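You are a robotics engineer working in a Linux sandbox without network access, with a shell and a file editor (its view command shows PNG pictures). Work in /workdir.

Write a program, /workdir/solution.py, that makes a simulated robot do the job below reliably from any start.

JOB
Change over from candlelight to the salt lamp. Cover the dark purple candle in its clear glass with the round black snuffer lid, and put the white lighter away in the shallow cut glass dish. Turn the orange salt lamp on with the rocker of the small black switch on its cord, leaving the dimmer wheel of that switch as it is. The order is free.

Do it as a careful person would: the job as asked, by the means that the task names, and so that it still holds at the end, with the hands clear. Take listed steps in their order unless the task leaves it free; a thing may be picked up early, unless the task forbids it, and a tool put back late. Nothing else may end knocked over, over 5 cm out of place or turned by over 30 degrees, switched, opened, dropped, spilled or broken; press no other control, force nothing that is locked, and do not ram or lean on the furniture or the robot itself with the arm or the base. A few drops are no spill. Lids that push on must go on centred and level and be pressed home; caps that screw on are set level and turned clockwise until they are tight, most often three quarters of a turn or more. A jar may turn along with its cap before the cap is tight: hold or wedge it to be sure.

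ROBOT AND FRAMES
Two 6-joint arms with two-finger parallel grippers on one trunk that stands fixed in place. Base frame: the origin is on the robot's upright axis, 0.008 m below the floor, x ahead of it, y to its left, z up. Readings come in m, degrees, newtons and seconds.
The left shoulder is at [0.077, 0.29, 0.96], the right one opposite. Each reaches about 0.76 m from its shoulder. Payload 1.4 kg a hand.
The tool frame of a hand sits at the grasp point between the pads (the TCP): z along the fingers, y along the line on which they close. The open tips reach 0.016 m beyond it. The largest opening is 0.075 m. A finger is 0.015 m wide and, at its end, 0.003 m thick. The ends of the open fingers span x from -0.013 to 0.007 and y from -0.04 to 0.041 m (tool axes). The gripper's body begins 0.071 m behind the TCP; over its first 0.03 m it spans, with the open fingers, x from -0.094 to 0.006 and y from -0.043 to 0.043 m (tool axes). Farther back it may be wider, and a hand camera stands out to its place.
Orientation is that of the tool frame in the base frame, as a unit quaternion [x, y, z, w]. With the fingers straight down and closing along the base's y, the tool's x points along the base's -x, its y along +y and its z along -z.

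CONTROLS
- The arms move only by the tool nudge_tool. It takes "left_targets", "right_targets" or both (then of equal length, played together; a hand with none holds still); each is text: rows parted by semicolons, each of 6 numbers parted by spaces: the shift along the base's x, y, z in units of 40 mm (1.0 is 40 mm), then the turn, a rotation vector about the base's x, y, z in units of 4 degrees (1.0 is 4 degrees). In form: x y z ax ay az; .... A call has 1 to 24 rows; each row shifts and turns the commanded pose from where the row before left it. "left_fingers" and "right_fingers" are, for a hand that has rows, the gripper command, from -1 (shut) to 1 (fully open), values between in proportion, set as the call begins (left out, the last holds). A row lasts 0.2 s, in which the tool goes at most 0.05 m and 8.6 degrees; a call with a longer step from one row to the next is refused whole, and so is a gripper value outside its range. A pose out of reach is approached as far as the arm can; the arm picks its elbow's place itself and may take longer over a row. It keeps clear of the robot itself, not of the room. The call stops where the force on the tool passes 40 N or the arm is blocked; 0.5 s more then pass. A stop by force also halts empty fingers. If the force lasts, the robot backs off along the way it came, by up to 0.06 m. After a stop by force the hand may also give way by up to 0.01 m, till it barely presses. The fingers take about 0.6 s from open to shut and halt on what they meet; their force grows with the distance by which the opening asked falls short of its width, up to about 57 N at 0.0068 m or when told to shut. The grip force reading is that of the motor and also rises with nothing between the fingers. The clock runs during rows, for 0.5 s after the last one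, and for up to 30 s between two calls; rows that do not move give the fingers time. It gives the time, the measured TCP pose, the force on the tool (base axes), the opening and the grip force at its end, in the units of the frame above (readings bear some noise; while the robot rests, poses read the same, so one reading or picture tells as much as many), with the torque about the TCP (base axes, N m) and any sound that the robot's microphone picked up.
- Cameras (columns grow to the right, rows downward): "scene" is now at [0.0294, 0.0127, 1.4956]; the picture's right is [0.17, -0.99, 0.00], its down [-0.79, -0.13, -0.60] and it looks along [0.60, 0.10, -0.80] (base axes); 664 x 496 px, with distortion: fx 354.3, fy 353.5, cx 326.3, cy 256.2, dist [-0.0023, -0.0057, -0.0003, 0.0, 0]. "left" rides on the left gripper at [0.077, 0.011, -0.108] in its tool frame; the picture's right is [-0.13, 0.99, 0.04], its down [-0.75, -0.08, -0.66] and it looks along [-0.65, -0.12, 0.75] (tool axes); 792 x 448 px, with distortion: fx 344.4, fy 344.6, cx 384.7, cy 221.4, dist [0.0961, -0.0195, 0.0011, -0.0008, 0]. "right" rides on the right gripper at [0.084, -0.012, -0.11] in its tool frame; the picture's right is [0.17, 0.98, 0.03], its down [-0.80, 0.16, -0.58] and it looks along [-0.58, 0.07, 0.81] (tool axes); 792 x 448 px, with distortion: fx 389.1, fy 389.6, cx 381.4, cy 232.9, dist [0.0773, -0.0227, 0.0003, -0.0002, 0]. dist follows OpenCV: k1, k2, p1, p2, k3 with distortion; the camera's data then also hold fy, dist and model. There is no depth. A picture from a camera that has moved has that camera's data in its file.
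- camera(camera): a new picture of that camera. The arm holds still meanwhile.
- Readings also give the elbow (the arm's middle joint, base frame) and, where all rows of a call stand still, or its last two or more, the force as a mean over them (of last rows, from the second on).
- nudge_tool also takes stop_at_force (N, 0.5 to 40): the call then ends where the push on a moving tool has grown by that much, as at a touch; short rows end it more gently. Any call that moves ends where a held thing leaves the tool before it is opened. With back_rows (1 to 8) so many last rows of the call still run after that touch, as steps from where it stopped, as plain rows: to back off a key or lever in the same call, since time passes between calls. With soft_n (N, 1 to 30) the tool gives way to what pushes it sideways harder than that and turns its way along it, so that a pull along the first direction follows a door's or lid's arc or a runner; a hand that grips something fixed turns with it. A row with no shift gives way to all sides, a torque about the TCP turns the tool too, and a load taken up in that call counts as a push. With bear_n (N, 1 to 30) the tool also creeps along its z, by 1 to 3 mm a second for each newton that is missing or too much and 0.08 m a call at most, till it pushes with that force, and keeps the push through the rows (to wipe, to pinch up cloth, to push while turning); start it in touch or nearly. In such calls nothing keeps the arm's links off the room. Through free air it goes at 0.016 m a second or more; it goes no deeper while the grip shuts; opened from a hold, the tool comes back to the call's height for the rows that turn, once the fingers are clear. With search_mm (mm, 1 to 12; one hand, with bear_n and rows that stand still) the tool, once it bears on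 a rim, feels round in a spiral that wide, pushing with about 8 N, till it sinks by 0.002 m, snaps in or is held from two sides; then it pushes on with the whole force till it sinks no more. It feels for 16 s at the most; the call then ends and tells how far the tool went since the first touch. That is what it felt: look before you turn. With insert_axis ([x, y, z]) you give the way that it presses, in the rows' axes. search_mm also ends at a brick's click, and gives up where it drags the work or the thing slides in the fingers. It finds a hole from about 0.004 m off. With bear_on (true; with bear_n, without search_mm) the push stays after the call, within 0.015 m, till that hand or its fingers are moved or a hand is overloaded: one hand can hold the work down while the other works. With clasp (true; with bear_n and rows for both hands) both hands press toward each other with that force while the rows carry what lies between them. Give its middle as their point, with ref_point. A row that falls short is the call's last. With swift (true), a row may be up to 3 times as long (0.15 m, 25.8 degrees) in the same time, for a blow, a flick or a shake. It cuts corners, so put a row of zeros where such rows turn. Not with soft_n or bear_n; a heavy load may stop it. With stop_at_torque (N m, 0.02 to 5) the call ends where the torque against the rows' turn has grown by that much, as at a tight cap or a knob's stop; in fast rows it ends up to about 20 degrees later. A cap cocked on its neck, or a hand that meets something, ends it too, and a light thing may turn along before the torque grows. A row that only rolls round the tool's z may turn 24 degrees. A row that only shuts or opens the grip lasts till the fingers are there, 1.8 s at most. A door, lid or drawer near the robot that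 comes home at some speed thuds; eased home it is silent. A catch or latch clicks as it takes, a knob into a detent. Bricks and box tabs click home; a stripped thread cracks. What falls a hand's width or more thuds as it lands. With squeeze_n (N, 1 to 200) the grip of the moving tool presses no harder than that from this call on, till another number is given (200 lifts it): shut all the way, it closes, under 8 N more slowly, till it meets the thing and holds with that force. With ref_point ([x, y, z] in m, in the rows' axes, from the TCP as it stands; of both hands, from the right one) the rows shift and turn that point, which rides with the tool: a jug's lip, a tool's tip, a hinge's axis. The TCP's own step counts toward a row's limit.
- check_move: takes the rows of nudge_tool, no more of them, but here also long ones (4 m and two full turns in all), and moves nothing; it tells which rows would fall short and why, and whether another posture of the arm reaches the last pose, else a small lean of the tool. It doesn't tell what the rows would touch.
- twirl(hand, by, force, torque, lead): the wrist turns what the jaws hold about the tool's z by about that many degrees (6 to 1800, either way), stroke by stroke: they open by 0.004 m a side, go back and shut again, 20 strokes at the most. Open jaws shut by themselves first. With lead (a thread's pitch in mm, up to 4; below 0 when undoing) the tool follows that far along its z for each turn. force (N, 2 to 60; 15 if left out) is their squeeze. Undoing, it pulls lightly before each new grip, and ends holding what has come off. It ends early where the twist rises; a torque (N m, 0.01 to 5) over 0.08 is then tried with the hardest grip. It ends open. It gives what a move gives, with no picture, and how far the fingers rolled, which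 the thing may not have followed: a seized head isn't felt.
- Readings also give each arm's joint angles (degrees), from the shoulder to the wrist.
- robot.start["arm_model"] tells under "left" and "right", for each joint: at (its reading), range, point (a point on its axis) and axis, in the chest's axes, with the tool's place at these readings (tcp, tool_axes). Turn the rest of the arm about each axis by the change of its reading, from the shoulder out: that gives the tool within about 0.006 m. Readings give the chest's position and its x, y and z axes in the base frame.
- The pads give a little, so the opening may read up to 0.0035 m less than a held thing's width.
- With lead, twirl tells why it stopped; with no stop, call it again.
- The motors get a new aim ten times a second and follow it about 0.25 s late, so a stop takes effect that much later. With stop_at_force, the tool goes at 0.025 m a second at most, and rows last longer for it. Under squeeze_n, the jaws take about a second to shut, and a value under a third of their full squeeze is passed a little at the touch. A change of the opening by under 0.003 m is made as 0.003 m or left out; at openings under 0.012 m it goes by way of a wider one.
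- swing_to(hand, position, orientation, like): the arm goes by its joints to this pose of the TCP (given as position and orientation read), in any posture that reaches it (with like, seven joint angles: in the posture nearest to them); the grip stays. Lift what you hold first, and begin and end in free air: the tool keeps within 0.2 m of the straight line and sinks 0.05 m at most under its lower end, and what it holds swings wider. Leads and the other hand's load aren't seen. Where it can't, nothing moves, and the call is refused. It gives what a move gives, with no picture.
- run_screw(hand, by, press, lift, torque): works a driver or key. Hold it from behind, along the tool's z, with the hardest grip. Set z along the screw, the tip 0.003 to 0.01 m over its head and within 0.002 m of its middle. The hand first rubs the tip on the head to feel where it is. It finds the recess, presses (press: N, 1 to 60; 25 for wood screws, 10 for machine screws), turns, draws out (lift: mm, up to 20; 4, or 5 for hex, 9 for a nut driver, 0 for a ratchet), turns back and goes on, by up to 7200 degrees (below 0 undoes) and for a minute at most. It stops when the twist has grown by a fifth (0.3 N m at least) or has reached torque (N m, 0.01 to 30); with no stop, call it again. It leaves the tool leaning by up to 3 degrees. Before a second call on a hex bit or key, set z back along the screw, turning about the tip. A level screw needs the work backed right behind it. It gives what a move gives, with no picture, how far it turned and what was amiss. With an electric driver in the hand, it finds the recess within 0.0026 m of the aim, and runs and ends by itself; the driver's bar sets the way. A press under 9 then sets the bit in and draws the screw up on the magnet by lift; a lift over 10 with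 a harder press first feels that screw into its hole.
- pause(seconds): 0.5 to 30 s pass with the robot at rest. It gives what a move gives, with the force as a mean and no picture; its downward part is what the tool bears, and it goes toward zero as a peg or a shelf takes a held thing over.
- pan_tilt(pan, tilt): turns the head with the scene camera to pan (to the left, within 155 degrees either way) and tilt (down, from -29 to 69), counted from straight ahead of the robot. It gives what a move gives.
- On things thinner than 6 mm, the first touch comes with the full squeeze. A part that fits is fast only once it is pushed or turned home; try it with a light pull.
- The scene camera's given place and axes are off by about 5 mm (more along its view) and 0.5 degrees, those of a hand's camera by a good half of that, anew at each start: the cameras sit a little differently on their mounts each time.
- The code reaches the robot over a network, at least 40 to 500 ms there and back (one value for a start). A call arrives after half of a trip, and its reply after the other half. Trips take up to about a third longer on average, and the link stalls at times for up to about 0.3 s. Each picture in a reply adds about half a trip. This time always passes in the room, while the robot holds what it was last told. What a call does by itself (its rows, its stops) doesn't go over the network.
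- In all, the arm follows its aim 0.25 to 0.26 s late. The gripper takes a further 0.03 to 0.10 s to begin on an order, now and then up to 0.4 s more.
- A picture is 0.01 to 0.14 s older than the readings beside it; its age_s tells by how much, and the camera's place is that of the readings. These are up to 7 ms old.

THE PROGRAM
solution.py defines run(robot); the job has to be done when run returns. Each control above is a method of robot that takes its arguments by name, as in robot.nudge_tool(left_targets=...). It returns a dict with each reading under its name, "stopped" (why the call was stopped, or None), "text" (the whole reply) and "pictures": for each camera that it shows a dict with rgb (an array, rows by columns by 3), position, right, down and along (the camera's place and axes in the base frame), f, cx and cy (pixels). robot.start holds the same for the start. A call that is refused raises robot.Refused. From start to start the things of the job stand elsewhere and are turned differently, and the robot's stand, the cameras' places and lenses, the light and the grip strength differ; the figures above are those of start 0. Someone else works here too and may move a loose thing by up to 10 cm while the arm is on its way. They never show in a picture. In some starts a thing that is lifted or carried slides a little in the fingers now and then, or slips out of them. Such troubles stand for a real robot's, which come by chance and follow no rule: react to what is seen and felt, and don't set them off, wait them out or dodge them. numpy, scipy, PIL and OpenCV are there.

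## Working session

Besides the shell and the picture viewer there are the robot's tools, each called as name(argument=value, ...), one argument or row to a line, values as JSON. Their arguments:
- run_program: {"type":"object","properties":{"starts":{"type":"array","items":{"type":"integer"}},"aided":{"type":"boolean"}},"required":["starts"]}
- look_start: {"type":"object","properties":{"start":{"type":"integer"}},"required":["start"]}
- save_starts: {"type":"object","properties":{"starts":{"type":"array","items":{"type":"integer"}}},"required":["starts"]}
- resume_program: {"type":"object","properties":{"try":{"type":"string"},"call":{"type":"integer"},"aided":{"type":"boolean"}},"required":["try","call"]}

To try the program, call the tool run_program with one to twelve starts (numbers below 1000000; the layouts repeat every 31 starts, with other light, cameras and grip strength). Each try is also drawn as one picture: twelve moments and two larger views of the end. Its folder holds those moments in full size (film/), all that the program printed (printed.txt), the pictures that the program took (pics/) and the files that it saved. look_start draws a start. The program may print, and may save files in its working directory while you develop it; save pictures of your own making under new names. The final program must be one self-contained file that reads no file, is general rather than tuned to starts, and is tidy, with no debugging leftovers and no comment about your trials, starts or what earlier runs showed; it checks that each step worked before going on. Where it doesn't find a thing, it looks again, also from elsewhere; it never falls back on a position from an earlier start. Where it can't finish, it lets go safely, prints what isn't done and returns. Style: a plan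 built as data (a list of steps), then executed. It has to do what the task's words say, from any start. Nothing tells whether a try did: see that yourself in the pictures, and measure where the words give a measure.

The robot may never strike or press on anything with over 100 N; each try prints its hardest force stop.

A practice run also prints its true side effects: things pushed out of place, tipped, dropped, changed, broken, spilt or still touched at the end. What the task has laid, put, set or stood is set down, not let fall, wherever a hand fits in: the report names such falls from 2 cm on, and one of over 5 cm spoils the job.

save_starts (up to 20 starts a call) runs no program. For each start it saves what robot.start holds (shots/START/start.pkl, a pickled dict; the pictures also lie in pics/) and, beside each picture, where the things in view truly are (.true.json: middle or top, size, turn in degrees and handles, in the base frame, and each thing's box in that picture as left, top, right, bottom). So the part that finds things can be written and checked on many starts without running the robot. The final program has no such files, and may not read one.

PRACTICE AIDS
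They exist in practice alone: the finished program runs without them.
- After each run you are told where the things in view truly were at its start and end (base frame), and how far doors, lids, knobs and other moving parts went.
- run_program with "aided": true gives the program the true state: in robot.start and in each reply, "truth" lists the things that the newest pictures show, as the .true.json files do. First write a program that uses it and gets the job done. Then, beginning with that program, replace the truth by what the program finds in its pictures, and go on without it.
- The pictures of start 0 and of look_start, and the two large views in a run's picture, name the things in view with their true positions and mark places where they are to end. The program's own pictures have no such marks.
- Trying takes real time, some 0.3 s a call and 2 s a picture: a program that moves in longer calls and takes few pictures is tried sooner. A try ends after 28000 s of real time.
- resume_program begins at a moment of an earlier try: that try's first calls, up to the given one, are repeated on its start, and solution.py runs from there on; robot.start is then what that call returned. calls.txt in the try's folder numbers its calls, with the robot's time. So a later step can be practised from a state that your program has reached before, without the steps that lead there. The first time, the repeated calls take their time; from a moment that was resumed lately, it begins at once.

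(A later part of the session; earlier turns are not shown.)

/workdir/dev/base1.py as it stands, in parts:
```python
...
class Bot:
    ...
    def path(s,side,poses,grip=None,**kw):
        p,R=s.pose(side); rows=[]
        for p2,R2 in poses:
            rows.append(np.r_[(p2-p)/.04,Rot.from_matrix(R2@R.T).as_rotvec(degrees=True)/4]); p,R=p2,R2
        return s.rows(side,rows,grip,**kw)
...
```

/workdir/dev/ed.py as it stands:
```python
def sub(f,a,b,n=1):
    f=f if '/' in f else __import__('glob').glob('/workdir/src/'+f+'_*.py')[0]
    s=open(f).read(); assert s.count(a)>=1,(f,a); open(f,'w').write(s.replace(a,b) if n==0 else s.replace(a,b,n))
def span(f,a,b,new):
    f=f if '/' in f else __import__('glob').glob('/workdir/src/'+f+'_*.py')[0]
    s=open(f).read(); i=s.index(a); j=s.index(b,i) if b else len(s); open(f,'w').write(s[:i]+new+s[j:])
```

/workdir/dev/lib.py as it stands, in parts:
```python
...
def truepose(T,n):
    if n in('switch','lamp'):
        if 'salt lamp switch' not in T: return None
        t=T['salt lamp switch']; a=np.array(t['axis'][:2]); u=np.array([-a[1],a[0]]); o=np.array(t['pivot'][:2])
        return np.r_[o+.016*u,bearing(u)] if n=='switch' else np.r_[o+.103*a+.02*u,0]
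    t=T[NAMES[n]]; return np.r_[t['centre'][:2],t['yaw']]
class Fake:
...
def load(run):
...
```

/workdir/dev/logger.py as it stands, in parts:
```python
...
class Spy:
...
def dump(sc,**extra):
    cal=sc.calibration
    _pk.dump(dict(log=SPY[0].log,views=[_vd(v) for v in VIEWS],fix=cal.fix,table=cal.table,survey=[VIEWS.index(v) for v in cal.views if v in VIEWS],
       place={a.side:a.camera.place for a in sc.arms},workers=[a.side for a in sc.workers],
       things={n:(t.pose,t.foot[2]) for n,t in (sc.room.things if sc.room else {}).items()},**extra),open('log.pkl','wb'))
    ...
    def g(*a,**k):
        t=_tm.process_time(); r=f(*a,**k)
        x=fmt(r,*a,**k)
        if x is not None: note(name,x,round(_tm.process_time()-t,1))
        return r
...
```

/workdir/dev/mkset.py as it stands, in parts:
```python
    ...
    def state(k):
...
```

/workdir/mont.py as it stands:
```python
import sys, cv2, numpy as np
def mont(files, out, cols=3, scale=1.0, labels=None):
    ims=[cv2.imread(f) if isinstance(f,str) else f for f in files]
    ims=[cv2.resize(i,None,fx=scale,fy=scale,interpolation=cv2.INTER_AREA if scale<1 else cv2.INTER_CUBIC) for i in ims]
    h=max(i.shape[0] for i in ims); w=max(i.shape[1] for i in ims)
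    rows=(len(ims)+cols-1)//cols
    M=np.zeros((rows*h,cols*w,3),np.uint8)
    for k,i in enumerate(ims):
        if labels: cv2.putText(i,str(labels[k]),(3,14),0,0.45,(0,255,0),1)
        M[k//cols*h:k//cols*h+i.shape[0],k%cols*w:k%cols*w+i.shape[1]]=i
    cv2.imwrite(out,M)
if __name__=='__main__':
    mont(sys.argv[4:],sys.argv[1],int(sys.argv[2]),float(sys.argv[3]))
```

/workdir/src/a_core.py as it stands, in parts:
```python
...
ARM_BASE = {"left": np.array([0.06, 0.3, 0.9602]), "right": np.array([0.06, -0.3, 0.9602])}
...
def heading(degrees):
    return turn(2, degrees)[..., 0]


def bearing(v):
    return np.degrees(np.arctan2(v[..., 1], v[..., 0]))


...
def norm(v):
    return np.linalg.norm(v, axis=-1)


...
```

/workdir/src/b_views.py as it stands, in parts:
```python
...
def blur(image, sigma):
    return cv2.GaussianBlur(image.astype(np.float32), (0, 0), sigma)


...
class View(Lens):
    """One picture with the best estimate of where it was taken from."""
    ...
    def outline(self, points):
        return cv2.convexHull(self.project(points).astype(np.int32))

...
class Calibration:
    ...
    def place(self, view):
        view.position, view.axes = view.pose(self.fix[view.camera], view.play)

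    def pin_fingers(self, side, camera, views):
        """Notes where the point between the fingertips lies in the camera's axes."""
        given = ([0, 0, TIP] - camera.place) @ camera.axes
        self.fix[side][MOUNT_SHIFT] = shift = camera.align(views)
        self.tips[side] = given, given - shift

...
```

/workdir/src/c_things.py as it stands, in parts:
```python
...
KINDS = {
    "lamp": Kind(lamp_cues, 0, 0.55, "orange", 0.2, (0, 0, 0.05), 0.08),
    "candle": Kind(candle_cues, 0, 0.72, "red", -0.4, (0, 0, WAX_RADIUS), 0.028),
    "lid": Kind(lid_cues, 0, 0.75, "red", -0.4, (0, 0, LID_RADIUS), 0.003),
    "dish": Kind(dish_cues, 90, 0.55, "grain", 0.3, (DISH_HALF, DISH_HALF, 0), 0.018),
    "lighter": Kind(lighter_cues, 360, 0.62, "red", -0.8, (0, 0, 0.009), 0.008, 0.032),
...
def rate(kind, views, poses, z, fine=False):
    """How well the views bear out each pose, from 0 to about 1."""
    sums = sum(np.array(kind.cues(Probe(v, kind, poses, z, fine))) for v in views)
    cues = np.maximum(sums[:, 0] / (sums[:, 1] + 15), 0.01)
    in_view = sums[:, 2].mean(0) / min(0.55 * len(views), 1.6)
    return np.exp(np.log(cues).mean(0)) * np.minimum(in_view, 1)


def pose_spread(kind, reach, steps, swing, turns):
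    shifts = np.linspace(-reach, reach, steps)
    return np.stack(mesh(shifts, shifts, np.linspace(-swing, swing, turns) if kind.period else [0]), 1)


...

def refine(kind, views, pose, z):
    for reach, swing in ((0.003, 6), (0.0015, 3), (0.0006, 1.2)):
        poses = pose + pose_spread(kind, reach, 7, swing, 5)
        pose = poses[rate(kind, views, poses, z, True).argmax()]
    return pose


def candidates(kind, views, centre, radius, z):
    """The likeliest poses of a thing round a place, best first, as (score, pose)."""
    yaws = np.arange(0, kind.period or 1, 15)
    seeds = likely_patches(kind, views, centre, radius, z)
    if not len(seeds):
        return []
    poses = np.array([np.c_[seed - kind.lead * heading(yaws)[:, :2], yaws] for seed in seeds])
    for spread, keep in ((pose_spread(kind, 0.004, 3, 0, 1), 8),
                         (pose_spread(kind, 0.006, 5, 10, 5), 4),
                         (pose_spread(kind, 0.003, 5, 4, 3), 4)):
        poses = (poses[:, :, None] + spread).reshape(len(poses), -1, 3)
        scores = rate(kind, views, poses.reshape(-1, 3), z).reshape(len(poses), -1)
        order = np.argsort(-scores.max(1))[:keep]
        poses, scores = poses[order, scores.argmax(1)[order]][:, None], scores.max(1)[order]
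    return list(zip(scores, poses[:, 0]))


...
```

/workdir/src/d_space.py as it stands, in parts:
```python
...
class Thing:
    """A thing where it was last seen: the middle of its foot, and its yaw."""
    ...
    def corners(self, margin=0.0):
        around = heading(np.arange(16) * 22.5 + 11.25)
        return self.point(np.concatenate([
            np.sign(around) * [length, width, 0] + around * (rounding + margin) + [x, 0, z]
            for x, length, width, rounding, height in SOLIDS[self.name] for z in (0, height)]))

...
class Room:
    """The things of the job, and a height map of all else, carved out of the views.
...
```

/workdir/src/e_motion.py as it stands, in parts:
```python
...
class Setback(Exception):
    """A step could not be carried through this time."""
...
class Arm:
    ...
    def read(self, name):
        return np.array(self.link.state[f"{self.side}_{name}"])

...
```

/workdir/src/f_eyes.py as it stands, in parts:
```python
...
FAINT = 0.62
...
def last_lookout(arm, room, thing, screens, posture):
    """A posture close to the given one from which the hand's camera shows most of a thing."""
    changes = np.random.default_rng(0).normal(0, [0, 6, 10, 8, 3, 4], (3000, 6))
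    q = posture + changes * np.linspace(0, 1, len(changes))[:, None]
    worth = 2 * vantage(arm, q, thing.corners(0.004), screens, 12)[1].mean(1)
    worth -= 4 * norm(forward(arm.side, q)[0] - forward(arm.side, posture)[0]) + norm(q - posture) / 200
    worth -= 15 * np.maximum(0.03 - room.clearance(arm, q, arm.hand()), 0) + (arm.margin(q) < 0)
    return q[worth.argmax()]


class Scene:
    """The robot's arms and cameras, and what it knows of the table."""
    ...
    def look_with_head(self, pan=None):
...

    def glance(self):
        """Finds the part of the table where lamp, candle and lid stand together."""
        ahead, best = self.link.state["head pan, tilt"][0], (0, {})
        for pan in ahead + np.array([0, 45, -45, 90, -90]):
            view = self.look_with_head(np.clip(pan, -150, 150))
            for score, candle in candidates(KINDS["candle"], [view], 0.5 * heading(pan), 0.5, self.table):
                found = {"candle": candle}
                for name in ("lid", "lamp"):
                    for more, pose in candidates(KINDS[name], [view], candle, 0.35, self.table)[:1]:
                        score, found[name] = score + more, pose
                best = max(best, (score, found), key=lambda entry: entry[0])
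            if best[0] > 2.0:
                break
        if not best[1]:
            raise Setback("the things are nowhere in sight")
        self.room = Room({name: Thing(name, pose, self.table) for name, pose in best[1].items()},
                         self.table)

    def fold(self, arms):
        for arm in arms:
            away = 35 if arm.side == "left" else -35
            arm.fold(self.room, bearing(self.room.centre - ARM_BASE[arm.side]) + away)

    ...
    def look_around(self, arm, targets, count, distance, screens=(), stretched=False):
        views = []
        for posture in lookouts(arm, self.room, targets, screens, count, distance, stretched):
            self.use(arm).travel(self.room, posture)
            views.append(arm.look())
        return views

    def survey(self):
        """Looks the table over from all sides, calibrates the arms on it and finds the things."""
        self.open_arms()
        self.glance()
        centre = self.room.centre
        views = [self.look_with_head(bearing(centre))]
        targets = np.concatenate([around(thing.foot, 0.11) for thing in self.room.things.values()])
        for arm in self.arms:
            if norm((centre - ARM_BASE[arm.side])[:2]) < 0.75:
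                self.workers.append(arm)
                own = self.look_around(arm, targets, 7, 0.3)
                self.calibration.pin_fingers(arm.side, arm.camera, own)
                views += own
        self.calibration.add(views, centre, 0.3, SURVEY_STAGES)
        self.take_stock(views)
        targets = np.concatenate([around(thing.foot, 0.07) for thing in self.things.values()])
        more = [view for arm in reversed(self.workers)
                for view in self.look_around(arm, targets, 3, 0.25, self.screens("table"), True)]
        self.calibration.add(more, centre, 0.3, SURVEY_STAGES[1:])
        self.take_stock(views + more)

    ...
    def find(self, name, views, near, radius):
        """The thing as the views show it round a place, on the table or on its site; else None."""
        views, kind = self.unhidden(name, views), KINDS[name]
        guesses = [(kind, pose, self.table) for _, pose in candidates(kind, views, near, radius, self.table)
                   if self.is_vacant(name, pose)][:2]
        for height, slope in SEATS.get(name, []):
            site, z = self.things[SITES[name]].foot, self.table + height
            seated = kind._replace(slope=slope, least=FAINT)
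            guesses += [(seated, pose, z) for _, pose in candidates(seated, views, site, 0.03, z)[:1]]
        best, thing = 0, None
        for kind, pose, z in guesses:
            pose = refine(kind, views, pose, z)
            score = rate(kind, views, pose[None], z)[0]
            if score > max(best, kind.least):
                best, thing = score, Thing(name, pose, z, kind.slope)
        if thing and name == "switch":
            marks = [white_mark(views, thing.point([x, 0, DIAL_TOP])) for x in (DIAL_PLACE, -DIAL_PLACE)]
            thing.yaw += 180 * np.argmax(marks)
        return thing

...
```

run_program(
  starts=[126,127,129,130,132,135,136,137,138,140],
  aided=true,
)

```text
start 126: the program ran to its end; ended at 322 s after 145 calls; force stops 0; side effects: none; picture: runs/031_start126/film.png
truly, at the start (base frame, m): candle snuffer lid middle [0.461, 0.041, 0.78], turned 47.0 degrees; glass candle middle [0.648, -0.035, 0.805], turned -151.0 degrees; lighter middle [0.674, 0.078, 0.772], turned -68.0 degrees; cut glass dish middle [0.585, 0.115, 0.778], turned -112.0 degrees; salt lamp switch middle [0.75, -0.17, 0.781], turned to -12.0 degrees (shut -12.0, open 12.0); lipstick cap middle [0.391, 0.13, 0.816], turned -150.0 degrees; lipstick middle [0.391, 0.13, 0.8], turned -150.0 degrees; lipstick cap middle [0.448, 0.185, 0.816], turned -120.0 degrees; lipstick middle [0.448, 0.185, 0.8], turned -120.0 degrees; lipstick cap middle [0.493, 0.12, 0.816], turned -152.0 degrees; lipstick middle [0.493, 0.12, 0.8], turned -152.0 degrees; palette lid middle [0.51, 0.294, 0.777], turned to -0.0 degrees (shut 0.0, open 135.0); eyeshadow palette middle [0.51, 0.294, 0.771], turned -22.0 degrees; eyeshadow pot lid middle [0.628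, 0.214, 0.787], turned -130.0 degrees; eyeshadow pot middle [0.628, 0.214, 0.777], turned -130.0 degrees; nail polish cap middle [0.686, 0.217, 0.804], turned -142.0 degrees
truly, at the end (base frame, m): candle snuffer lid middle [0.647, -0.036, 0.856], turned 29.0 degrees; glass candle middle [0.648, -0.035, 0.805], turned -151.0 degrees; lighter middle [0.573, 0.114, 0.79], turned 13.0 degrees; cut glass dish middle [0.585, 0.115, 0.778], turned -112.0 degrees; lipstick cap middle [0.448, 0.185, 0.816], turned -120.0 degrees; lipstick cap middle [0.391, 0.13, 0.816], turned -150.0 degrees; lipstick middle [0.448, 0.185, 0.8], turned -120.0 degrees; lipstick middle [0.391, 0.13, 0.8], turned -150.0 degrees; palette lid middle [0.51, 0.294, 0.777], turned to -0.0 degrees (shut 0.0, open 135.0); eyeshadow palette middle [0.51, 0.294, 0.771], turned -22.0 degrees; lipstick cap middle [0.493, 0.12, 0.816], turned -152.0 degrees; lipstick middle [0.493, 0.12, 0.8], turned -152.0 degrees; swatch card middle [0.604, 0.358, 0.767], turned -124.0 degrees; eyeshadow pot lid middle [0.628, 0.214, 0.787], turned -130.0 degrees; eyeshadow pot middle [0.628, 0.214, 0.777], turned -130.0 degrees
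truly, parts that move: salt lamp switch turns from -12 (shut) to 12 (open) degrees: -12 at the start, -12 to 12 on the way, 12 at the end; palette lid turns from 0 (shut) to 135 (open) degrees: -0 at the start, -0 to -0 on the way, -0 at the end; lighter button slides from 0 (shut) to 4 (open) mm: -0 at the start, -0 to -0 on the way, -0 at the end; dimmer dial turns from -120 (shut) to 120 (open) degrees: 120 at the start, 120 to 120 on the way, 120 at the end

start 127: the program did not end by itself; ended at 226 s after 87 calls; force stops 0; side effects: lighter is still touched; picture: runs/031_start127/film.png
truly, at the start (base frame, m): candle snuffer lid middle [0.49, -0.009, 0.77], turned 127.0 degrees; glass candle middle [0.618, -0.112, 0.795], turned -10.0 degrees; lighter middle [0.668, -0.045, 0.763], turned -55.0 degrees; cut glass dish middle [0.605, 0.038, 0.768], turned -154.0 degrees; salt lamp switch middle [0.728, -0.269, 0.771], turned to -12.0 degrees (shut -12.0, open 12.0); lipstick cap middle [0.415, 0.085, 0.806], turned -85.0 degrees; lipstick middle [0.415, 0.085, 0.79], turned -85.0 degrees; lipstick cap middle [0.508, 0.065, 0.806], turned -79.0 degrees; lipstick cap middle [0.51, 0.146, 0.806], turned -115.0 degrees; lipstick middle [0.508, 0.065, 0.79], turned -79.0 degrees; lipstick middle [0.51, 0.146, 0.79], turned -115.0 degrees; palette lid middle [0.581, 0.211, 0.768], turned to -0.0 degrees (shut 0.0, open 135.0); eyeshadow palette middle [0.581, 0.211, 0.761], turned -68.0 degrees
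truly, at the end (base frame, m): candle snuffer lid middle [0.49, -0.009, 0.77], turned 127.0 degrees; glass candle middle [0.647, -0.157, 0.795], turned -12.0 degrees; lighter middle [0.665, -0.041, 0.796], turned -55.0 degrees; cut glass dish middle [0.605, 0.038, 0.768], turned -154.0 degrees; salt lamp switch middle [0.728, -0.269, 0.771], turned to -12.0 degrees (shut -12.0, open 12.0); lighter button middle [0.681, -0.075, 0.795], slid to -0.0 (shut 0.0, open 0.004); glass lid middle [0.755, -0.02, 0.827], turned -139.0 degrees; makeup sponge middle [0.716, 0.062, 0.776]; cotton swab middle [0.757, -0.014, 0.792], turned 160.0 degrees; glass swab bowl middle [0.755, -0.02, 0.783], turned -139.0 degrees; cotton swab middle [0.759, -0.01, 0.792], turned 160.0 degrees; cotton swab middle [0.761, -0.006, 0.791], turned 161.0 degrees; nail polish cap middle [0.713, 0.122, 0.794], turned -149.0 degrees; nail polish bottle middle [0.713, 0.122, 0.775], turned -149.0 degrees; lipstick cap middle [0.508, 0.065, 0.806], turned -79.0 degrees; lipstick middle [0.508, 0.065, 0.79], turned -79.0 degrees
truly, parts that move: salt lamp switch turns from -12 (shut) to 12 (open) degrees: -12 at the start, -12 to -12 on the way, -12 at the end; palette lid turns from 0 (shut) to 135 (open) degrees: -0 at the start, -0 to -0 on the way, -0 at the end; mirror head turns from 0 (shut) to 180 (open) degrees: 0 at the start, 0 to 0 on the way, 0 at the end; dimmer dial turns from -120 (shut) to 120 (open) degrees: 120 at the start, 120 to 120 on the way, 120 at the end; lighter button slides from 0 (shut) to 4 (open) mm: -0 at the start, -0 to -0 on the way, -0 at the end

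start 129: the program did not end by itself; ended at 96 s after 44 calls; force stops 0; side effects: none; picture: runs/031_start129/film.png
truly, at the start (base frame, m): candle snuffer lid middle [0.644, 0.209, 0.768], turned 8.0 degrees; glass candle middle [0.584, 0.067, 0.793], turned 143.0 degrees; lighter middle [0.747, 0.093, 0.76], turned -43.0 degrees; cut glass dish middle [0.543, 0.159, 0.766], turned -142.0 degrees; salt lamp switch middle [0.748, -0.098, 0.769], turned to -12.0 degrees (shut -12.0, open 12.0); lipstick cap middle [0.411, 0.272, 0.804], turned -174.0 degrees; lipstick middle [0.411, 0.272, 0.788], turned -174.0 degrees; lipstick cap middle [0.487, 0.287, 0.804], turned -112.0 degrees; lipstick middle [0.487, 0.287, 0.788], turned -112.0 degrees; lipstick cap middle [0.534, 0.331, 0.804], turned -108.0 degrees; lipstick middle [0.534, 0.331, 0.788], turned -108.0 degrees; palette lid middle [0.614, 0.332, 0.765], turned to -0.0 degrees (shut 0.0, open 135.0); eyeshadow palette middle [0.614, 0.332, 0.759], turned -60.0 degrees; eyeshadow pot lid middle [0.687, 0.354, 0.775], turned 173.0 degrees; eyeshadow pot middle [0.687, 0.354, 0.765], turned 173.0 degrees; dimmer dial middle [0.728, -0.075, 0.773], turned to 120.0 degrees (shut -120.0, open 120.0)
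truly, at the end (base frame, m): candle snuffer lid middle [0.644, 0.209, 0.768], turned 8.0 degrees; glass candle middle [0.584, 0.067, 0.793], turned 143.0 degrees; lighter middle [0.747, 0.093, 0.76], turned -43.0 degrees; cut glass dish middle [0.543, 0.159, 0.766], turned -142.0 degrees; salt lamp switch middle [0.748, -0.098, 0.769], turned to -12.0 degrees (shut -12.0, open 12.0); lipstick cap middle [0.487, 0.287, 0.804], turned -112.0 degrees; lipstick middle [0.487, 0.287, 0.788], turned -112.0 degrees; lipstick cap middle [0.411, 0.272, 0.804], turned -174.0 degrees; lipstick cap middle [0.534, 0.331, 0.804], turned -108.0 degrees; lipstick middle [0.411, 0.272, 0.788], turned -174.0 degrees; lipstick middle [0.534, 0.331, 0.788], turned -108.0 degrees; palette lid middle [0.614, 0.332, 0.765], turned to -0.0 degrees (shut 0.0, open 135.0); eyeshadow palette middle [0.614, 0.332, 0.759], turned -60.0 degrees; makeup sponge middle [0.749, 0.233, 0.774]; lighter button middle [0.77, 0.063, 0.76], slid to -0.0 (shut 0.0, open 0.004); glass lid middle [0.808, 0.166, 0.825], turned -139.0 degrees
truly, parts that move: salt lamp switch turns from -12 (shut) to 12 (open) degrees: -12 at the start, -12 to -12 on the way, -12 at the end; palette lid turns from 0 (shut) to 135 (open) degrees: -0 at the start, -0 to -0 on the way, -0 at the end; dimmer dial turns from -120 (shut) to 120 (open) degrees: 120 at the start, 120 to 120 on the way, 120 at the end; lighter button slides from 0 (shut) to 4 (open) mm: -0 at the start, -0 to -0 on the way, -0 at the end

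start 130: the program ran to its end; ended at 437 s after 195 calls; force stops 0; side effects: none; picture: runs/031_start130/film.png
truly, at the start (base frame, m): candle snuffer lid middle [0.5, 0.03, 0.78], turned 46.0 degrees; glass candle middle [0.562, -0.026, 0.805], turned -42.0 degrees; lighter middle [0.629, -0.13, 0.773], turned -41.0 degrees; cut glass dish middle [0.641, 0.033, 0.778], turned -37.0 degrees; salt lamp switch middle [0.762, -0.223, 0.781], turned to -12.0 degrees (shut -12.0, open 12.0); lipstick cap middle [0.407, 0.111, 0.816], turned -164.0 degrees; lipstick middle [0.407, 0.111, 0.8], turned -164.0 degrees; lipstick cap middle [0.453, 0.087, 0.816], turned -147.0 degrees; lipstick middle [0.453, 0.087, 0.8], turned -147.0 degrees; lipstick cap middle [0.483, 0.147, 0.816], turned -78.0 degrees; lipstick middle [0.483, 0.147, 0.8], turned -78.0 degrees; palette lid middle [0.538, 0.199, 0.778], turned to -0.0 degrees (shut 0.0, open 135.0); eyeshadow palette middle [0.538, 0.199, 0.771], turned -71.0 degrees; eyeshadow pot lid middle [0.643, 0.228, 0.787], turned -114.0 degrees; eyeshadow pot middle [0.643, 0.228, 0.777], turned -114.0 degrees; swatch card middle [0.627, 0.307, 0.767], turned -125.0 degrees
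truly, at the end (base frame, m): candle snuffer lid middle [0.559, -0.027, 0.856], turned 46.0 degrees; glass candle middle [0.562, -0.026, 0.805], turned -42.0 degrees; lighter middle [0.627, 0.032, 0.791], turned 12.0 degrees; cut glass dish middle [0.64, 0.035, 0.778], turned -37.0 degrees; salt lamp switch middle [0.762, -0.223, 0.781], turned to 12.0 degrees (shut -12.0, open 12.0); lipstick cap middle [0.407, 0.111, 0.816], turned -164.0 degrees; lipstick middle [0.407, 0.111, 0.8], turned -164.0 degrees; lipstick cap middle [0.483, 0.147, 0.816], turned -78.0 degrees; lipstick cap middle [0.453, 0.087, 0.816], turned -147.0 degrees; lipstick middle [0.483, 0.147, 0.8], turned -78.0 degrees; lipstick middle [0.453, 0.087, 0.8], turned -147.0 degrees; palette lid middle [0.538, 0.199, 0.778], turned to -0.0 degrees (shut 0.0, open 135.0); eyeshadow palette middle [0.538, 0.199, 0.771], turned -71.0 degrees; swatch card middle [0.627, 0.307, 0.767], turned -125.0 degrees; eyeshadow pot lid middle [0.643, 0.228, 0.787], turned -114.0 degrees; eyeshadow pot middle [0.643, 0.228, 0.777], turned -114.0 degrees
truly, parts that move: salt lamp switch turns from -12 (shut) to 12 (open) degrees: -12 at the start, -12 to 12 on the way, 12 at the end; palette lid turns from 0 (shut) to 135 (open) degrees: -0 at the start, -0 to -0 on the way, -0 at the end; lighter button slides from 0 (shut) to 4 (open) mm: -0 at the start, -0 to -0 on the way, -0 at the end; dimmer dial turns from -120 (shut) to 120 (open) degrees: 120 at the start, 120 to 120 on the way, 120 at the end

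start 132: the simulator could not run this start; take another

start 135: the simulator could not run this start; take another

start 136: the program ran to its end; ended at 322 s after 154 calls; force stops 0; side effects: none; picture: runs/031_start136/film.png
truly, at the start (base frame, m): candle snuffer lid middle [0.464, 0.04, 0.778], turned -116.0 degrees; glass candle middle [0.535, -0.051, 0.803], turned 178.0 degrees; lighter middle [0.685, -0.013, 0.771], turned 41.0 degrees; cut glass dish middle [0.562, 0.09, 0.776], turned -75.0 degrees; lipstick cap middle [0.435, 0.159, 0.814], turned -97.0 degrees; lipstick cap middle [0.455, 0.108, 0.814], turned -167.0 degrees; lipstick middle [0.435, 0.159, 0.798], turned -97.0 degrees; lipstick middle [0.455, 0.108, 0.798], turned -167.0 degrees; lipstick cap middle [0.485, 0.15, 0.814], turned -132.0 degrees; lipstick middle [0.485, 0.15, 0.798], turned -132.0 degrees; palette lid middle [0.518, 0.243, 0.776], turned to -0.0 degrees (shut 0.0, open 135.0); eyeshadow palette middle [0.518, 0.243, 0.769], turned -75.0 degrees; eyeshadow pot lid middle [0.626, 0.222, 0.785], turned -120.0 degrees; eyeshadow pot middle [0.626, 0.222, 0.775], turned -120.0 degrees; makeup sponge middle [0.689, 0.132, 0.784]; swatch card middle [0.602, 0.334, 0.765], turned -126.0 degrees
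truly, at the end (base frame, m): candle snuffer lid middle [0.536, -0.051, 0.854], turned -146.0 degrees; glass candle middle [0.535, -0.051, 0.803], turned 178.0 degrees; lighter middle [0.547, 0.077, 0.789], turned 49.0 degrees; cut glass dish middle [0.556, 0.089, 0.776], turned -75.0 degrees; salt lamp switch middle [0.733, -0.197, 0.779], turned to 12.0 degrees (shut -12.0, open 12.0); lipstick cap middle [0.435, 0.159, 0.814], turned -97.0 degrees; lipstick middle [0.435, 0.159, 0.798], turned -97.0 degrees; lipstick cap middle [0.485, 0.15, 0.814], turned -132.0 degrees; lipstick cap middle [0.455, 0.108, 0.814], turned -167.0 degrees; lipstick middle [0.485, 0.15, 0.798], turned -132.0 degrees; palette lid middle [0.518, 0.243, 0.776], turned to -0.0 degrees (shut 0.0, open 135.0); eyeshadow palette middle [0.518, 0.243, 0.769], turned -75.0 degrees; lipstick middle [0.455, 0.108, 0.798], turned -167.0 degrees; swatch card middle [0.602, 0.334, 0.765], turned -126.0 degrees; eyeshadow pot lid middle [0.626, 0.222, 0.785], turned -120.0 degrees; lighter button middle [0.576, 0.101, 0.782], slid to -0.0 (shut 0.0, open 0.004)
truly, parts that move: palette lid turns from 0 (shut) to 135 (open) degrees: -0 at the start, -0 to -0 on the way, -0 at the end; dimmer dial turns from -120 (shut) to 120 (open) degrees: 120 at the start, 120 to 120 on the way, 120 at the end; lighter button slides from 0 (shut) to 4 (open) mm: -0 at the start, -0 to -0 on the way, -0 at the end; salt lamp switch turns from -12 (shut) to 12 (open) degrees: -12 at the start, -12 to 12 on the way, 12 at the end

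start 137: the simulator could not run this start; take another

start 138: the program ran to its end; ended at 454 s after 190 calls; force stops 0; side effects: none; picture: runs/031_start138/film.png
truly, at the start (base frame, m): candle snuffer lid middle [0.593, 0.2, 0.771], turned 40.0 degrees; glass candle middle [0.59, 0.024, 0.796], turned -164.0 degrees; lighter middle [0.672, 0.051, 0.764], turned 82.0 degrees; cut glass dish middle [0.521, 0.139, 0.769], turned -138.0 degrees; salt lamp switch middle [0.738, -0.128, 0.773], turned to -12.0 degrees (shut -12.0, open 12.0); lipstick cap middle [0.411, 0.232, 0.808], turned -166.0 degrees; lipstick cap middle [0.461, 0.235, 0.808], turned -167.0 degrees; lipstick middle [0.411, 0.232, 0.791], turned -166.0 degrees; lipstick middle [0.461, 0.235, 0.791], turned -167.0 degrees; lipstick cap middle [0.514, 0.235, 0.808], turned -136.0 degrees; lipstick middle [0.514, 0.235, 0.791], turned -136.0 degrees; palette lid middle [0.564, 0.322, 0.769], turned to -0.0 degrees (shut 0.0, open 135.0); eyeshadow palette middle [0.564, 0.322, 0.762], turned -109.0 degrees; eyeshadow pot lid middle [0.659, 0.29, 0.778], turned -157.0 degrees; eyeshadow pot middle [0.659, 0.29, 0.769], turned -157.0 degrees; nail polish cap middle [0.711, 0.262, 0.796], turned -148.0 degrees
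truly, at the end (base frame, m): candle snuffer lid middle [0.624, 0.097, 0.848], turned 64.0 degrees; glass candle middle [0.623, 0.098, 0.796], turned -161.0 degrees; lighter middle [0.519, 0.13, 0.782], turned 83.0 degrees; cut glass dish middle [0.521, 0.142, 0.769], turned -139.0 degrees; salt lamp switch middle [0.738, -0.128, 0.773], turned to 12.0 degrees (shut -12.0, open 12.0); lipstick cap middle [0.411, 0.232, 0.808], turned -166.0 degrees; lipstick middle [0.411, 0.232, 0.791], turned -166.0 degrees; lipstick cap middle [0.461, 0.235, 0.808], turned -167.0 degrees; lipstick middle [0.461, 0.235, 0.791], turned -167.0 degrees; lipstick cap middle [0.514, 0.235, 0.808], turned -136.0 degrees; lipstick middle [0.514, 0.235, 0.791], turned -136.0 degrees; palette lid middle [0.564, 0.322, 0.769], turned to -0.0 degrees (shut 0.0, open 135.0); eyeshadow palette middle [0.564, 0.322, 0.762], turned -109.0 degrees
truly, parts that move: salt lamp switch turns from -12 (shut) to 12 (open) degrees: -12 at the start, -12 to 12 on the way, 12 at the end; palette lid turns from 0 (shut) to 135 (open) degrees: -0 at the start, -0 to -0 on the way, -0 at the end; dimmer dial turns from -120 (shut) to 120 (open) degrees: 120 at the start, 120 to 120 on the way, 120 at the end; lighter button slides from 0 (shut) to 4 (open) mm: -0 at the start, -0 to -0 on the way, -0 at the end
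Setback: the candle is no longer where it was

start 140: the program ran to its end; ended at 16 s after 6 calls; force stops 0; side effects: none; picture: runs/031_start140/film.png
truly, at the start (base frame, m): candle snuffer lid middle [0.591, 0.127, 0.778], turned -157.0 degrees; glass candle middle [0.636, -0.093, 0.803], turned -86.0 degrees; lighter middle [0.691, 0.037, 0.77], turned 70.0 degrees; cut glass dish middle [0.537, 0.006, 0.776], turned -145.0 degrees; lipstick cap middle [0.475, 0.192, 0.814], turned -162.0 degrees; lipstick middle [0.475, 0.192, 0.798], turned -162.0 degrees; lipstick cap middle [0.522, 0.125, 0.814], turned -149.0 degrees; lipstick cap middle [0.525, 0.168, 0.814], turned -138.0 degrees; lipstick middle [0.522, 0.125, 0.798], turned -149.0 degrees; lipstick middle [0.525, 0.168, 0.798], turned -138.0 degrees; palette lid middle [0.588, 0.246, 0.775], turned to -0.0 degrees (shut 0.0, open 135.0); eyeshadow palette middle [0.588, 0.246, 0.769], turned -114.0 degrees; eyeshadow pot lid middle [0.672, 0.241, 0.785], turned -135.0 degrees; eyeshadow pot middle [0.672, 0.241, 0.775], turned -135.0 degrees
truly, at the end (base frame, m): candle snuffer lid middle [0.591, 0.127, 0.778], turned -157.0 degrees; glass candle middle [0.636, -0.093, 0.803], turned -86.0 degrees; lighter middle [0.691, 0.037, 0.77], turned 70.0 degrees; cut glass dish middle [0.537, 0.006, 0.776], turned -145.0 degrees
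truly, parts that move: palette lid turns from 0 (shut) to 135 (open) degrees: -0 at the start, -0 to -0 on the way, -0 at the end
Traceback (most recent call last):
  File "solution.py", line 1947, in run
    try: _run(SPY[0])
         ~~~~^^^^^^^^
  File "solution.py", line 1883, in run
    done = guarded(work, Scene(robot)) or []
           ~~~~~~~^^^^^^^^^^^^^^^^^^^^
  File "solution.py", line 1848, in guarded
    return action(*arguments)
  File "solution.py", line 1877, in work
    done = [step for step in PLAN if carry_out(scene, step)]
                                     ~~~~~~~~~^^^^^^^^^^^^^
  File "solution.py", line 1858, in carry_out
    if scene.active.hold:
       ^^^^^^^^^^^^^^^^^
AttributeError: 'NoneType' object has no attribute 'hold'
```

```bash
cd /workdir && python3 dev/brief.py '031_*'
```

```text
== 031_start126 L2 146 calls: 50/v21 find dish s0.79 h-0 e[-1 0] | 51 taking l c8.2 t41 | grip21.3 | 65 setting l c0.7 t32 | 84/v30 find lighter s0.82 h18 e[-0 0]{d12 z12 t11} | 87 lamp_glows False | 87 press r c3.3 t50 | v34 swi None | 106 lamp_glows True | 107 taking r c4.7 t45 | v40 can [-1 3 -2] | grip15.7 | 119 setting r c3.2 t45 | 139/v46 find lid s0.88 h76 e[0 2]{d1 z51 t0} | 144 lamp_glows TrueTraceback (most recent call last):
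  File "/workdir/dev/brief.py", line 9, in <module>
    d=pickle.load(open(run+'/log.pkl','rb')); L=d['log']; out=[]; TT=[];T={}; off=[]
                  ~~~~^^^^^^^^^^^^^^^^^^^^^
FileNotFoundError: [Errno 2] No such file or directory: 'runs/031_start127/log.pkl'
```

```bash
cd /workdir && ls -la --time-style=full-iso runs/031_start127 runs/031_start129 | cut -c20-; tail -n3 runs/031_start127/calls.txt runs/031_start129/calls.txt | cut -c1-200; cat runs/031_start127/printed.txt runs/031_start129/printed.txt; ls -d --time-style=full-iso -l runs/031_*/solution.py runs/031_*/film.png runs/030_*/film.png runs/030_*/solution.py| awk '{print $7,$9}' | sort | cut -c1-8,19-; free -m; cat /sys/fs/cgroup/memory.max /sys/fs/cgroup/memory.peak /sys/fs/cgroup/memory.events 2>&1; df -h /workdir /tmp | cat; du -sh runs; ps aux --sort=-rss | head -5 | cut -c1-200
```

```text
 agent    4096 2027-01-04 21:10:28.185443212 +0000 .
 agent    4096 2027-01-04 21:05:09.133429755 +0000 ..
 agent    1719 1970-01-01 00:00:00.000000000 +0000 calls.txt
 agent    4096 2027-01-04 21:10:28.169443212 +0000 film
 agent 1577753 1970-01-01 00:00:00.000000000 +0000 film.png
 agent    4096 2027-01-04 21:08:19.099609802 +0000 pics
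 agent       0 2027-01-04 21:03:51.703157906 +0000 printed.txt
 agent   91399 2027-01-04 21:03:51.422768245 +0000 solution.py



 agent    4096 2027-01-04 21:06:38.705433533 +0000 .
 agent    4096 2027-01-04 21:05:09.133429755 +0000 ..
 agent     833 1970-01-01 00:00:00.000000000 +0000 calls.txt
 agent    4096 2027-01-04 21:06:38.281433515 +0000 film
 agent 1560784 1970-01-01 00:00:00.000000000 +0000 film.png
 agent    4096 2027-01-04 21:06:22.081142614 +0000 pics
 agent       0 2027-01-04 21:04:32.610828345 +0000 printed.txt
 agent   91399 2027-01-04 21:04:32.314952113 +0000 solution.py
==> runs/031_start127/calls.txt <==
85 222.7 s nudge_tool
86 224.0 s nudge_tool
87 226.2 s nudge_tool

==> runs/031_start129/calls.txt <==
42 92.8 s camera
43 96.2 s nudge_tool
44 96.2 s camera
00:00:00 runs/030_start15/film.png
00:00:00 runs/030_start18/film.png
00:00:00 runs/030_start24/film.png
00:00:00 runs/031_start126/film.png
00:00:00 runs/031_start127/film.png
00:00:00 runs/031_start129/film.png
00:00:00 runs/031_start130/film.png
00:00:00 runs/031_start136/film.png
00:00:00 runs/031_start138/film.png
00:00:00 runs/031_start140/film.png
20:52:07 runs/030_start24/solution.py
20:52:08 runs/030_start18/solution.py
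20:52:08 runs/030_start15/solution.py
21:03:48 runs/031_start130/solution.py
21:03:50 runs/031_start136/solution.py
21:03:51 runs/031_start135/solution.py
21:03:51 runs/031_start127/solution.py
21:04:32 runs/031_start129/solution.py
21:04:32 runs/031_start140/solution.py
21:04:33 runs/031_start126/solution.py
21:04:33 runs/031_start132/solution.py
21:05:08 runs/031_start137/solution.py
21:05:09 runs/031_start138/solution.py
               total        used        free      shared  buff/cache   available
Mem:            3984         350        3459          13         399        3634
Swap:              0           0           0
cat: /sys/fs/cgroup/memory.max: No such file or directory
cat: /sys/fs/cgroup/memory.peak: No such file or directory
cat: /sys/fs/cgroup/memory.events: No such file or directory
Filesystem      Size  Used Avail Use% Mounted on
/dev/vda        252G  4.4G   77G   6% /
/dev/vda        252G  4.4G   77G   6% /
2.9G	runs
USER       PID %CPU %MEM    VSZ   RSS TTY      STAT START   TIME COMMAND
root         1  0.2  0.3  65992 13916 ?        S<Ll 15:22   1:07 /process_api --firecracker-init --addr 0.0.0.0:2024 --max-ws-buffer-size 32768 --block-local-connections --log-vsock-port 5002 --contro
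agent    11347  0.0  0.1   7112  4232 ?        R    22:02   0:00 ps aux --sort=-rss
agent      450  0.0  0.0   6136  3628 ?        Ss   15:22   0:00 bash /dev/fd/3
```

```bash
cd /workdir && dmesg 2>&1 | grep -i "killed process" | tail -6 | cut -c1-170; rm -rf runs/031_start{127,129,132,135,137}; python3 dev/brief.py '031_start13*'; cat > dev/t42.py <<'EOF'
exec(open('dev/lib.py').read())
sc=load('runs/031_start140'); ims=[]
print(sc.log[0]['head pan, tilt'],sc.d['things'],len(sc.V))
v=sc.V[0]; pan=sc.log[0]['head pan, tilt'][0]
for s,c in candidates(KINDS['candle'],[v],.5*heading(pan),.5,.76):
    print(round(s,2),c,[(n,[(round(m,2),p.round(2)) for m,p in candidates(KINDS[n],[v],c,.35,.76)[:1]]) for n in('lid','lamp')])
im=v.rgb[...,::-1].copy()
for n,(p,z) in sc.d['things'].items(): cv2.polylines(im,[v.outline(Thing(n,p,z).corners(.005))],True,(0,255,0))
cv2.imwrite('tmp.png',im)
EOF
python3 dev/t42.py
```

```text
== 031_start130 L6 196 calls: 51 taking r c7.7 t36 | grip21.7 | 66 setting r c5.6 t46 | 85/v30 find lighter s0.79 h22 e[-0 -1]{d17 z13 t11} | 85 taking l c6.1 t45 | grip21.7 | 99 setting l c2.7 t37 | 125/v38 find lighter s0.74 h18 e[2 -1]{d13 z13 t10} | 128 lamp_glows False | 128 press r c3.3 t48 | 150 lamp_glows True | 151 taking r c4.6 t36 | v48 lig None | 161/v51 find lighter s0.85 h18 e[-0 -1]{d13 z13 t10} | grip15.5 | 169 setting r c3.2 t35 | 189/v57 find lid s0.85 h76 e[2 1]{d3 z51 t0} | 194 lamp_glows True
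== 031_start136 L12 155 calls: 52 taking r c3.6 t48 | grip21.6 | 66 setting r c0.6 t38 | 91/v30 find lighter s0.85 h18 e[1 0]{d15 z13 t11} | 96 lamp_glows False | 96 press r c2.5 t44 | 115 lamp_glows True | 116 taking r c3.8 t24 | grip15.7 | 129 setting r c3.2 t23 | 148/v47 find lid s0.89 h76 e[-0 2]{d1 z51 t0} | 153 lamp_glows True
== 031_start138 L14 191 calls: 50/v21 find lamp s0.78 h-0 | 51 taking l c12 t44 | 51 push l c10.3 t40 | 51 making_way l c16.1 t32 | v24 can None | 62/v27 find candle None | 70/v31 find candle s0.85 h-0 e[1 0] | 78/v34 find candle s0.84 h-0 e[1 -1] | 78 SETBACK the candle is no longer where it was | 79 taking r c11.3 t51 | 79 push r c11.2 t52 | 79 making_way l c17.2 t36 | v37 lid None | 90/v40 find lid s0.91 h-0 e[0 1]{d106 z-25 t0} | grip21.5 | 100 setting r c0.3 t42 | 125/v46 find lighter s0.93 h18 e[1 2]{d12 z13 t10} | 130 lamp_glows False | 130 press r c2.6 t46 | 150 lamp_glows True | 151 taking l c4.6 t32 | grip15.8 | 164 setting l c3.7 t32 | 184/v63 find lid s0.90 h76 e[2 0]{d1 z52 t0} | 189 lamp_glows True
[14.7, 61.5] {'lamp': (array([ 0.8136, -0.1222,  0.    ]), np.float64(0.76)), 'candle': (array([ 0.6398, -0.0904,  0.    ]), np.float64(0.76)), 'lid': (array([0.5962, 0.1351, 0.    ]), np.float64(0.76)), 'dish': (array([ 0.5427,  0.0143, 37.1   ]), np.float64(0.76)), 'lighter': (array([ 0.7011,  0.0439, 73.4   ]), np.float64(0.76)), 'switch': (array([  0.7274,  -0.1918, 131.9   ]), np.float64(0.76))} 2
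0.8 [ 0.6326 -0.0906  0.    ] [('lid', [(np.float64(0.88), array([0.59, 0.13, 0.  ]))]), ('lamp', [(np.float64(0.74), array([ 0.83, -0.12,  0.  ]))])]
0.72 [0.5726 0.1279 0.    ] [('lid', [(np.float64(0.88), array([0.59, 0.13, 0.  ]))]), ('lamp', [(np.float64(0.55), array([ 0.67, -0.1 ,  0.  ]))])]
0.69 [0.9441 0.1129 0.    ] [('lid', [(np.float64(0.88), array([0.59, 0.13, 0.  ]))]), ('lamp', [(np.float64(0.88), array([ 0.8 , -0.13,  0.  ]))])]
0.67 [ 0.6671 -0.2786  0.    ] [('lid', [(np.float64(0.77), array([ 0.68, -0.1 ,  0.  ]))]), ('lamp', [(np.float64(0.88), array([ 0.8 , -0.13,  0.  ]))])]
```

View /workdir/tmp.png

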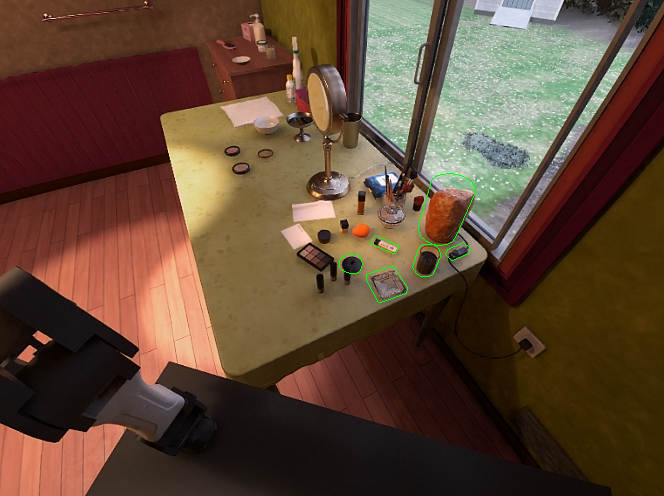

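```bash
cd /workdir && cat runs/031_start140/calls.txt; cat > dev/t42.py <<'EOF'
exec(open('dev/lib.py').read())
sc=load('runs/031_start140'); print(sc.d['workers'],[(r['call'],r['args']) for r in sc.log if r['call']=='pan_tilt'])
v=sc.V[0]; pan=sc.log[0]['head pan, tilt'][0]
EOF
python3 dev/t42.py
```

```text
1 5.5 s nudge_tool
2 11.2 s nudge_tool
3 12.7 s pan_tilt
4 13.1 s camera
5 15.3 s pan_tilt
6 15.7 s camera
[] [('pan_tilt', {'pan': 14.7, 'tilt': 50}), ('pan_tilt', {'pan': 2.931932598399993, 'tilt': 50})]
```

```bash
cd /workdir && cat > dev/t43.py <<'EOF'
exec(open('dev/lib.py').read())
from itertools import product
if not os.path.exists('dev/glances.pkl'):
    G=[]
    for run in sorted(glob.glob('runs/0*')):
        try:
            d=pickle.load(open(run+'/log.pkl','rb')); e=d['views'][0]; T={}
            for r in d['log'][::-1]: T.update({t['name']:t for t in r.get('truth') or []})
            if e['camera']=='scene' and T and run.split('start')[1] not in [g[0].split('start')[1] for g in G]: G.append((run,e,T))
        except Exception: pass
    pickle.dump(G,open('dev/glances.pkl','wb'))
for run,e,T in pickle.load(open('dev/glances.pkl','rb')):
    v=View.__new__(View); v.__dict__.update(e); v.rgb=cv2.imdecode(v.rgb,1); v.free=np.unpackbits(v.free)[:v.shape[0]*v.shape[1]].reshape(v.shape).astype(np.float32); v.light=blur(v.rgb@np.float32([0.4,0.45,0.15]),0.6); v.position,v.axes=v.given
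    pan=bearing(v.axes[:,2]); out='L%d'%(int(run.split('start')[1])%31); t=time.time()
    for n in('lamp','candle','lid','dish'):
        k=KINDS[n]; P=np.array([refine(k,[v],p,.76) for _,p in candidates(k,[v],.5*heading(pan),.5,.76)]); S=rate(k,[v],P,.76); tp=truepose(T,n)
        if tp is None: continue
        ok=norm(P[:,:2]-tp[:2])<.05; out+=' %s %.0f/%.0f'%(n[:3],100*S[ok].max(initial=0),100*S[~ok].max(initial=0))
    print(out,end=' | ')
EOF
python3 dev/t43.py
```

```text
L27 lam 67/52 can 90/66 lid 83/74 dis 88/85 | L9 lam 86/71 can 91/75 lid 90/77 dis 90/86 | L20 lam 64/47 can 0/72 lid 92/72 dis 91/91 | L24 lam 0/60 can 88/72 lid 90/77 dis 83/90 | L30 lam 90/55 can 92/67 lid 86/79 dis 89/89 | L15 lam 0/61 can 90/72 lid 89/78 dis 91/86 | L19 lam 73/47 can 89/71 lid 89/77 dis 85/82 | L29 lam 0/52 can 89/72 lid 90/84 dis 90/90 | L17 lam 0/72 can 92/71 lid 92/81 dis 86/87 | L0 lam 78/68 can 91/73 lid 90/74 dis 91/86 | L17 lam 0/66 can 91/71 lid 89/81 dis 87/88 | L4 lam 78/63 can 89/70 lid 84/76 dis 94/88 | L7 lam 65/49 can 89/71 lid 87/84 dis 93/87 | L25 lam 73/60 can 88/72 lid 91/75 dis 89/90 | L15 lam 72/59 can 88/74 lid 89/76 dis 93/86 | L18 lam 80/67 can 87/72 lid 89/76 dis 94/92 | L2 lam 82/74 can 90/72 lid 87/78 dis 0/90 | L6 lam 79/73 can 92/76 lid 90/79 dis 0/88 | L12 lam 55/70 can 92/77 lid 91/81 dis 86/92 | L14 lam 49/72 can 89/72 lid 92/78 dis 0/87 | L16 can 90/79 lid 88/78 dis 93/87 | 
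```

```bash
cd /workdir && python3 - <<'EOF'
exec(open('/workdir/dev/ed.py').read())
sub('c','''    for spread, keep in ((pose_spread(kind, 0.004, 3, 0, 1), 8),
''','''    # The higher the patch lies, the less exactly it tells the place.
    reach = max(0.6 * kind.height, 0.004)
    for spread, keep in ((pose_spread(kind, reach, 3 + int(reach / 0.006), 0, 1), 8),
''')
sub('c','''    """The likeliest poses of a thing round a place, best first, as (score, pose)."""''','''    """The likeliest poses of a thing round a place, best first."""''')
sub('c','''        poses, scores = poses[order, scores.argmax(1)[order]][:, None], scores.max(1)[order]
    return list(zip(scores, poses[:, 0]))''','''        poses = poses[order, scores.argmax(1)[order]][:, None]
    return poses[:, 0]''')
sub('c','''def refine(kind, views, pose, z):
''','''def refine(kind, views, pose, z):
    """The score of the best pose close to the given one, and that pose."""
''')
sub('c','''.argmax()]
    return pose
''','''.argmax()]
    return rate(kind, views, pose[None], z)[0], pose
''')
span('f','    def glance(self):','    def fold(self','''    def glance(self):
        """Finds the part of the table where candle, lid and lamp stand together."""
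        ahead, best = self.link.state["head pan, tilt"][0], 0
        for pan in ahead + np.array([0, 45, -45, 90, -90]):
            views = [self.look_with_head(np.clip(pan, -150, 150))]
            near, radius, total, things = 0.5 * heading(pan), 0.5, 0, {}
            for name, weight in (("candle", 0.6), ("lid", 0.25), ("lamp", 0.15)):
                sightings = [refine(KINDS[name], views, pose, self.table)
                             for pose in candidates(KINDS[name], views, near, radius, self.table)]
                score, pose = max(sightings, key=lambda sighting: sighting[0], default=(0, near))
                total, things[name] = total + weight * score, Thing(name, pose, self.table)
                near, radius = things["candle"].foot, 0.38
            if total > best:
                best, self.room = total, Room(things, self.table)
            if best > 0.83:
                return
        if best < FAINT:
            raise Setback("the things are nowhere in sight")

''')
sub('f','for _, pose in candidates(','for pose in candidates(',0)
sub('f','''            pose = refine(kind, views, pose, z)
            score = rate(kind, views, pose[None], z)[0]
''','''            score, pose = refine(kind, views, pose, z)
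''')
sub('f','''            if norm((centre - ARM_BASE[arm.side])[:2]) < 0.75:
                self.workers.append(arm)
                own = self.look_around(arm, targets, 7, 0.3)
                self.calibration.pin_fingers(arm.side, arm.camera, own)
                views += own
''','''            in_reach = norm((centre - ARM_BASE[arm.side])[:2]) < 0.78
            if in_reach and (own := self.look_around(arm, targets, 7, 0.3)):
                self.calibration.pin_fingers(arm.side, arm.camera, own)
                self.workers.append(arm)
                views += own
        if not self.workers:
            raise Setback("the things are out of reach")
''')
EOF
cat > dev/t43.py <<'EOF'
exec(open('dev/lib.py').read())
for run,e,T in pickle.load(open('dev/glances.pkl','rb')):
    v=View.__new__(View); v.__dict__.update(e); v.rgb=cv2.imdecode(v.rgb,1); v.free=np.unpackbits(v.free)[:v.shape[0]*v.shape[1]].reshape(v.shape).astype(np.float32); v.light=blur(v.rgb@np.float32([0.4,0.45,0.15]),0.6); v.position,v.axes=v.given
    L=int(run.split('start')[1])%31; sc=Scene(Fake(pickle.load(open(f'shots/{L}/start.pkl','rb')))); n=[]
    sc.look_with_head=lambda p:n.append(1) or v; sc.glance()
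    print('L%d'%L,'looks',len(n),' '.join('%s %.0f e%.0f'%(k[:3],100*rate(KINDS[k],[v],t.pose[None],.76)[0],1000*norm(t.pose[:2]-truepose(T,k)[:2])) for k,t in sc.room.things.items() if truepose(T,k) is not None),np.round([norm((sc.room.centre-b)[:2]) for b in ARM_BASE.values()],2),end=' | ')
    if L==20: print(run); cv2.imwrite('tmp.png',v.rgb[...,::-1])
EOF
python3 dev/t43.py
```

```text
L27 looks 1 can 90 e11 lid 83 e9 lam 88 e12 [0.44 0.86] | L9 looks 1 can 92 e6 lid 90 e4 lam 86 e7 [0.69 0.64] | L20 looks 5 can 74 e186 lid 92 e5 lam 83 e25 [0.9  0.41] | runs/009_start20
L24 looks 1 can 92 e18 lid 90 e12 lam 87 e21 [0.72 0.66] | L30 looks 1 can 92 e12 lid 86 e11 lam 90 e20 [0.74 0.7 ] | L15 looks 1 can 90 e4 lid 89 e4 lam 87 e3 [0.69 0.57] | L19 looks 1 can 89 e12 lid 89 e10 lam 80 e16 [0.85 0.46] | L29 looks 1 can 89 e6 lid 90 e3 lam 85 e5 [0.48 0.89] | L17 looks 1 can 93 e13 lid 92 e11 lam 72 e16 [0.65 0.7 ] | L0 looks 1 can 91 e2 lid 90 e4 lam 87 e3 [0.64 0.66] | L17 looks 1 can 92 e10 lid 89 e7 lam 75 e9 [0.64 0.69] | L4 looks 1 can 89 e7 lid 84 e5 lam 87 e13 [0.69 0.59] | L7 looks 1 can 89 e7 lid 87 e2 lam 77 e10 [0.48 0.91] | L25 looks 1 can 89 e5 lid 91 e6 lam 81 e4 [0.65 0.64] | L15 looks 1 can 88 e3 lid 89 e3 lam 82 e2 [0.69 0.57] | L18 looks 1 can 87 e14 lid 89 e9 lam 89 e15 [0.72 0.61] | L2 looks 1 can 91 e11 lid 87 e10 lam 85 e9 [0.67 0.65] | L6 looks 1 can 92 e3 lid 90 e3 lam 89 e4 [0.66 0.62] | L12 looks 1 can 92 e12 lid 91 e12 lam 85 e12 [0.64 0.61] | L14 looks 1 can 89 e14 lid 92 e14 lam 80 e14 [0.65 0.71] | L16 looks 1 can 91 e6 lid 88 e7 [0.7  0.68] | 
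```

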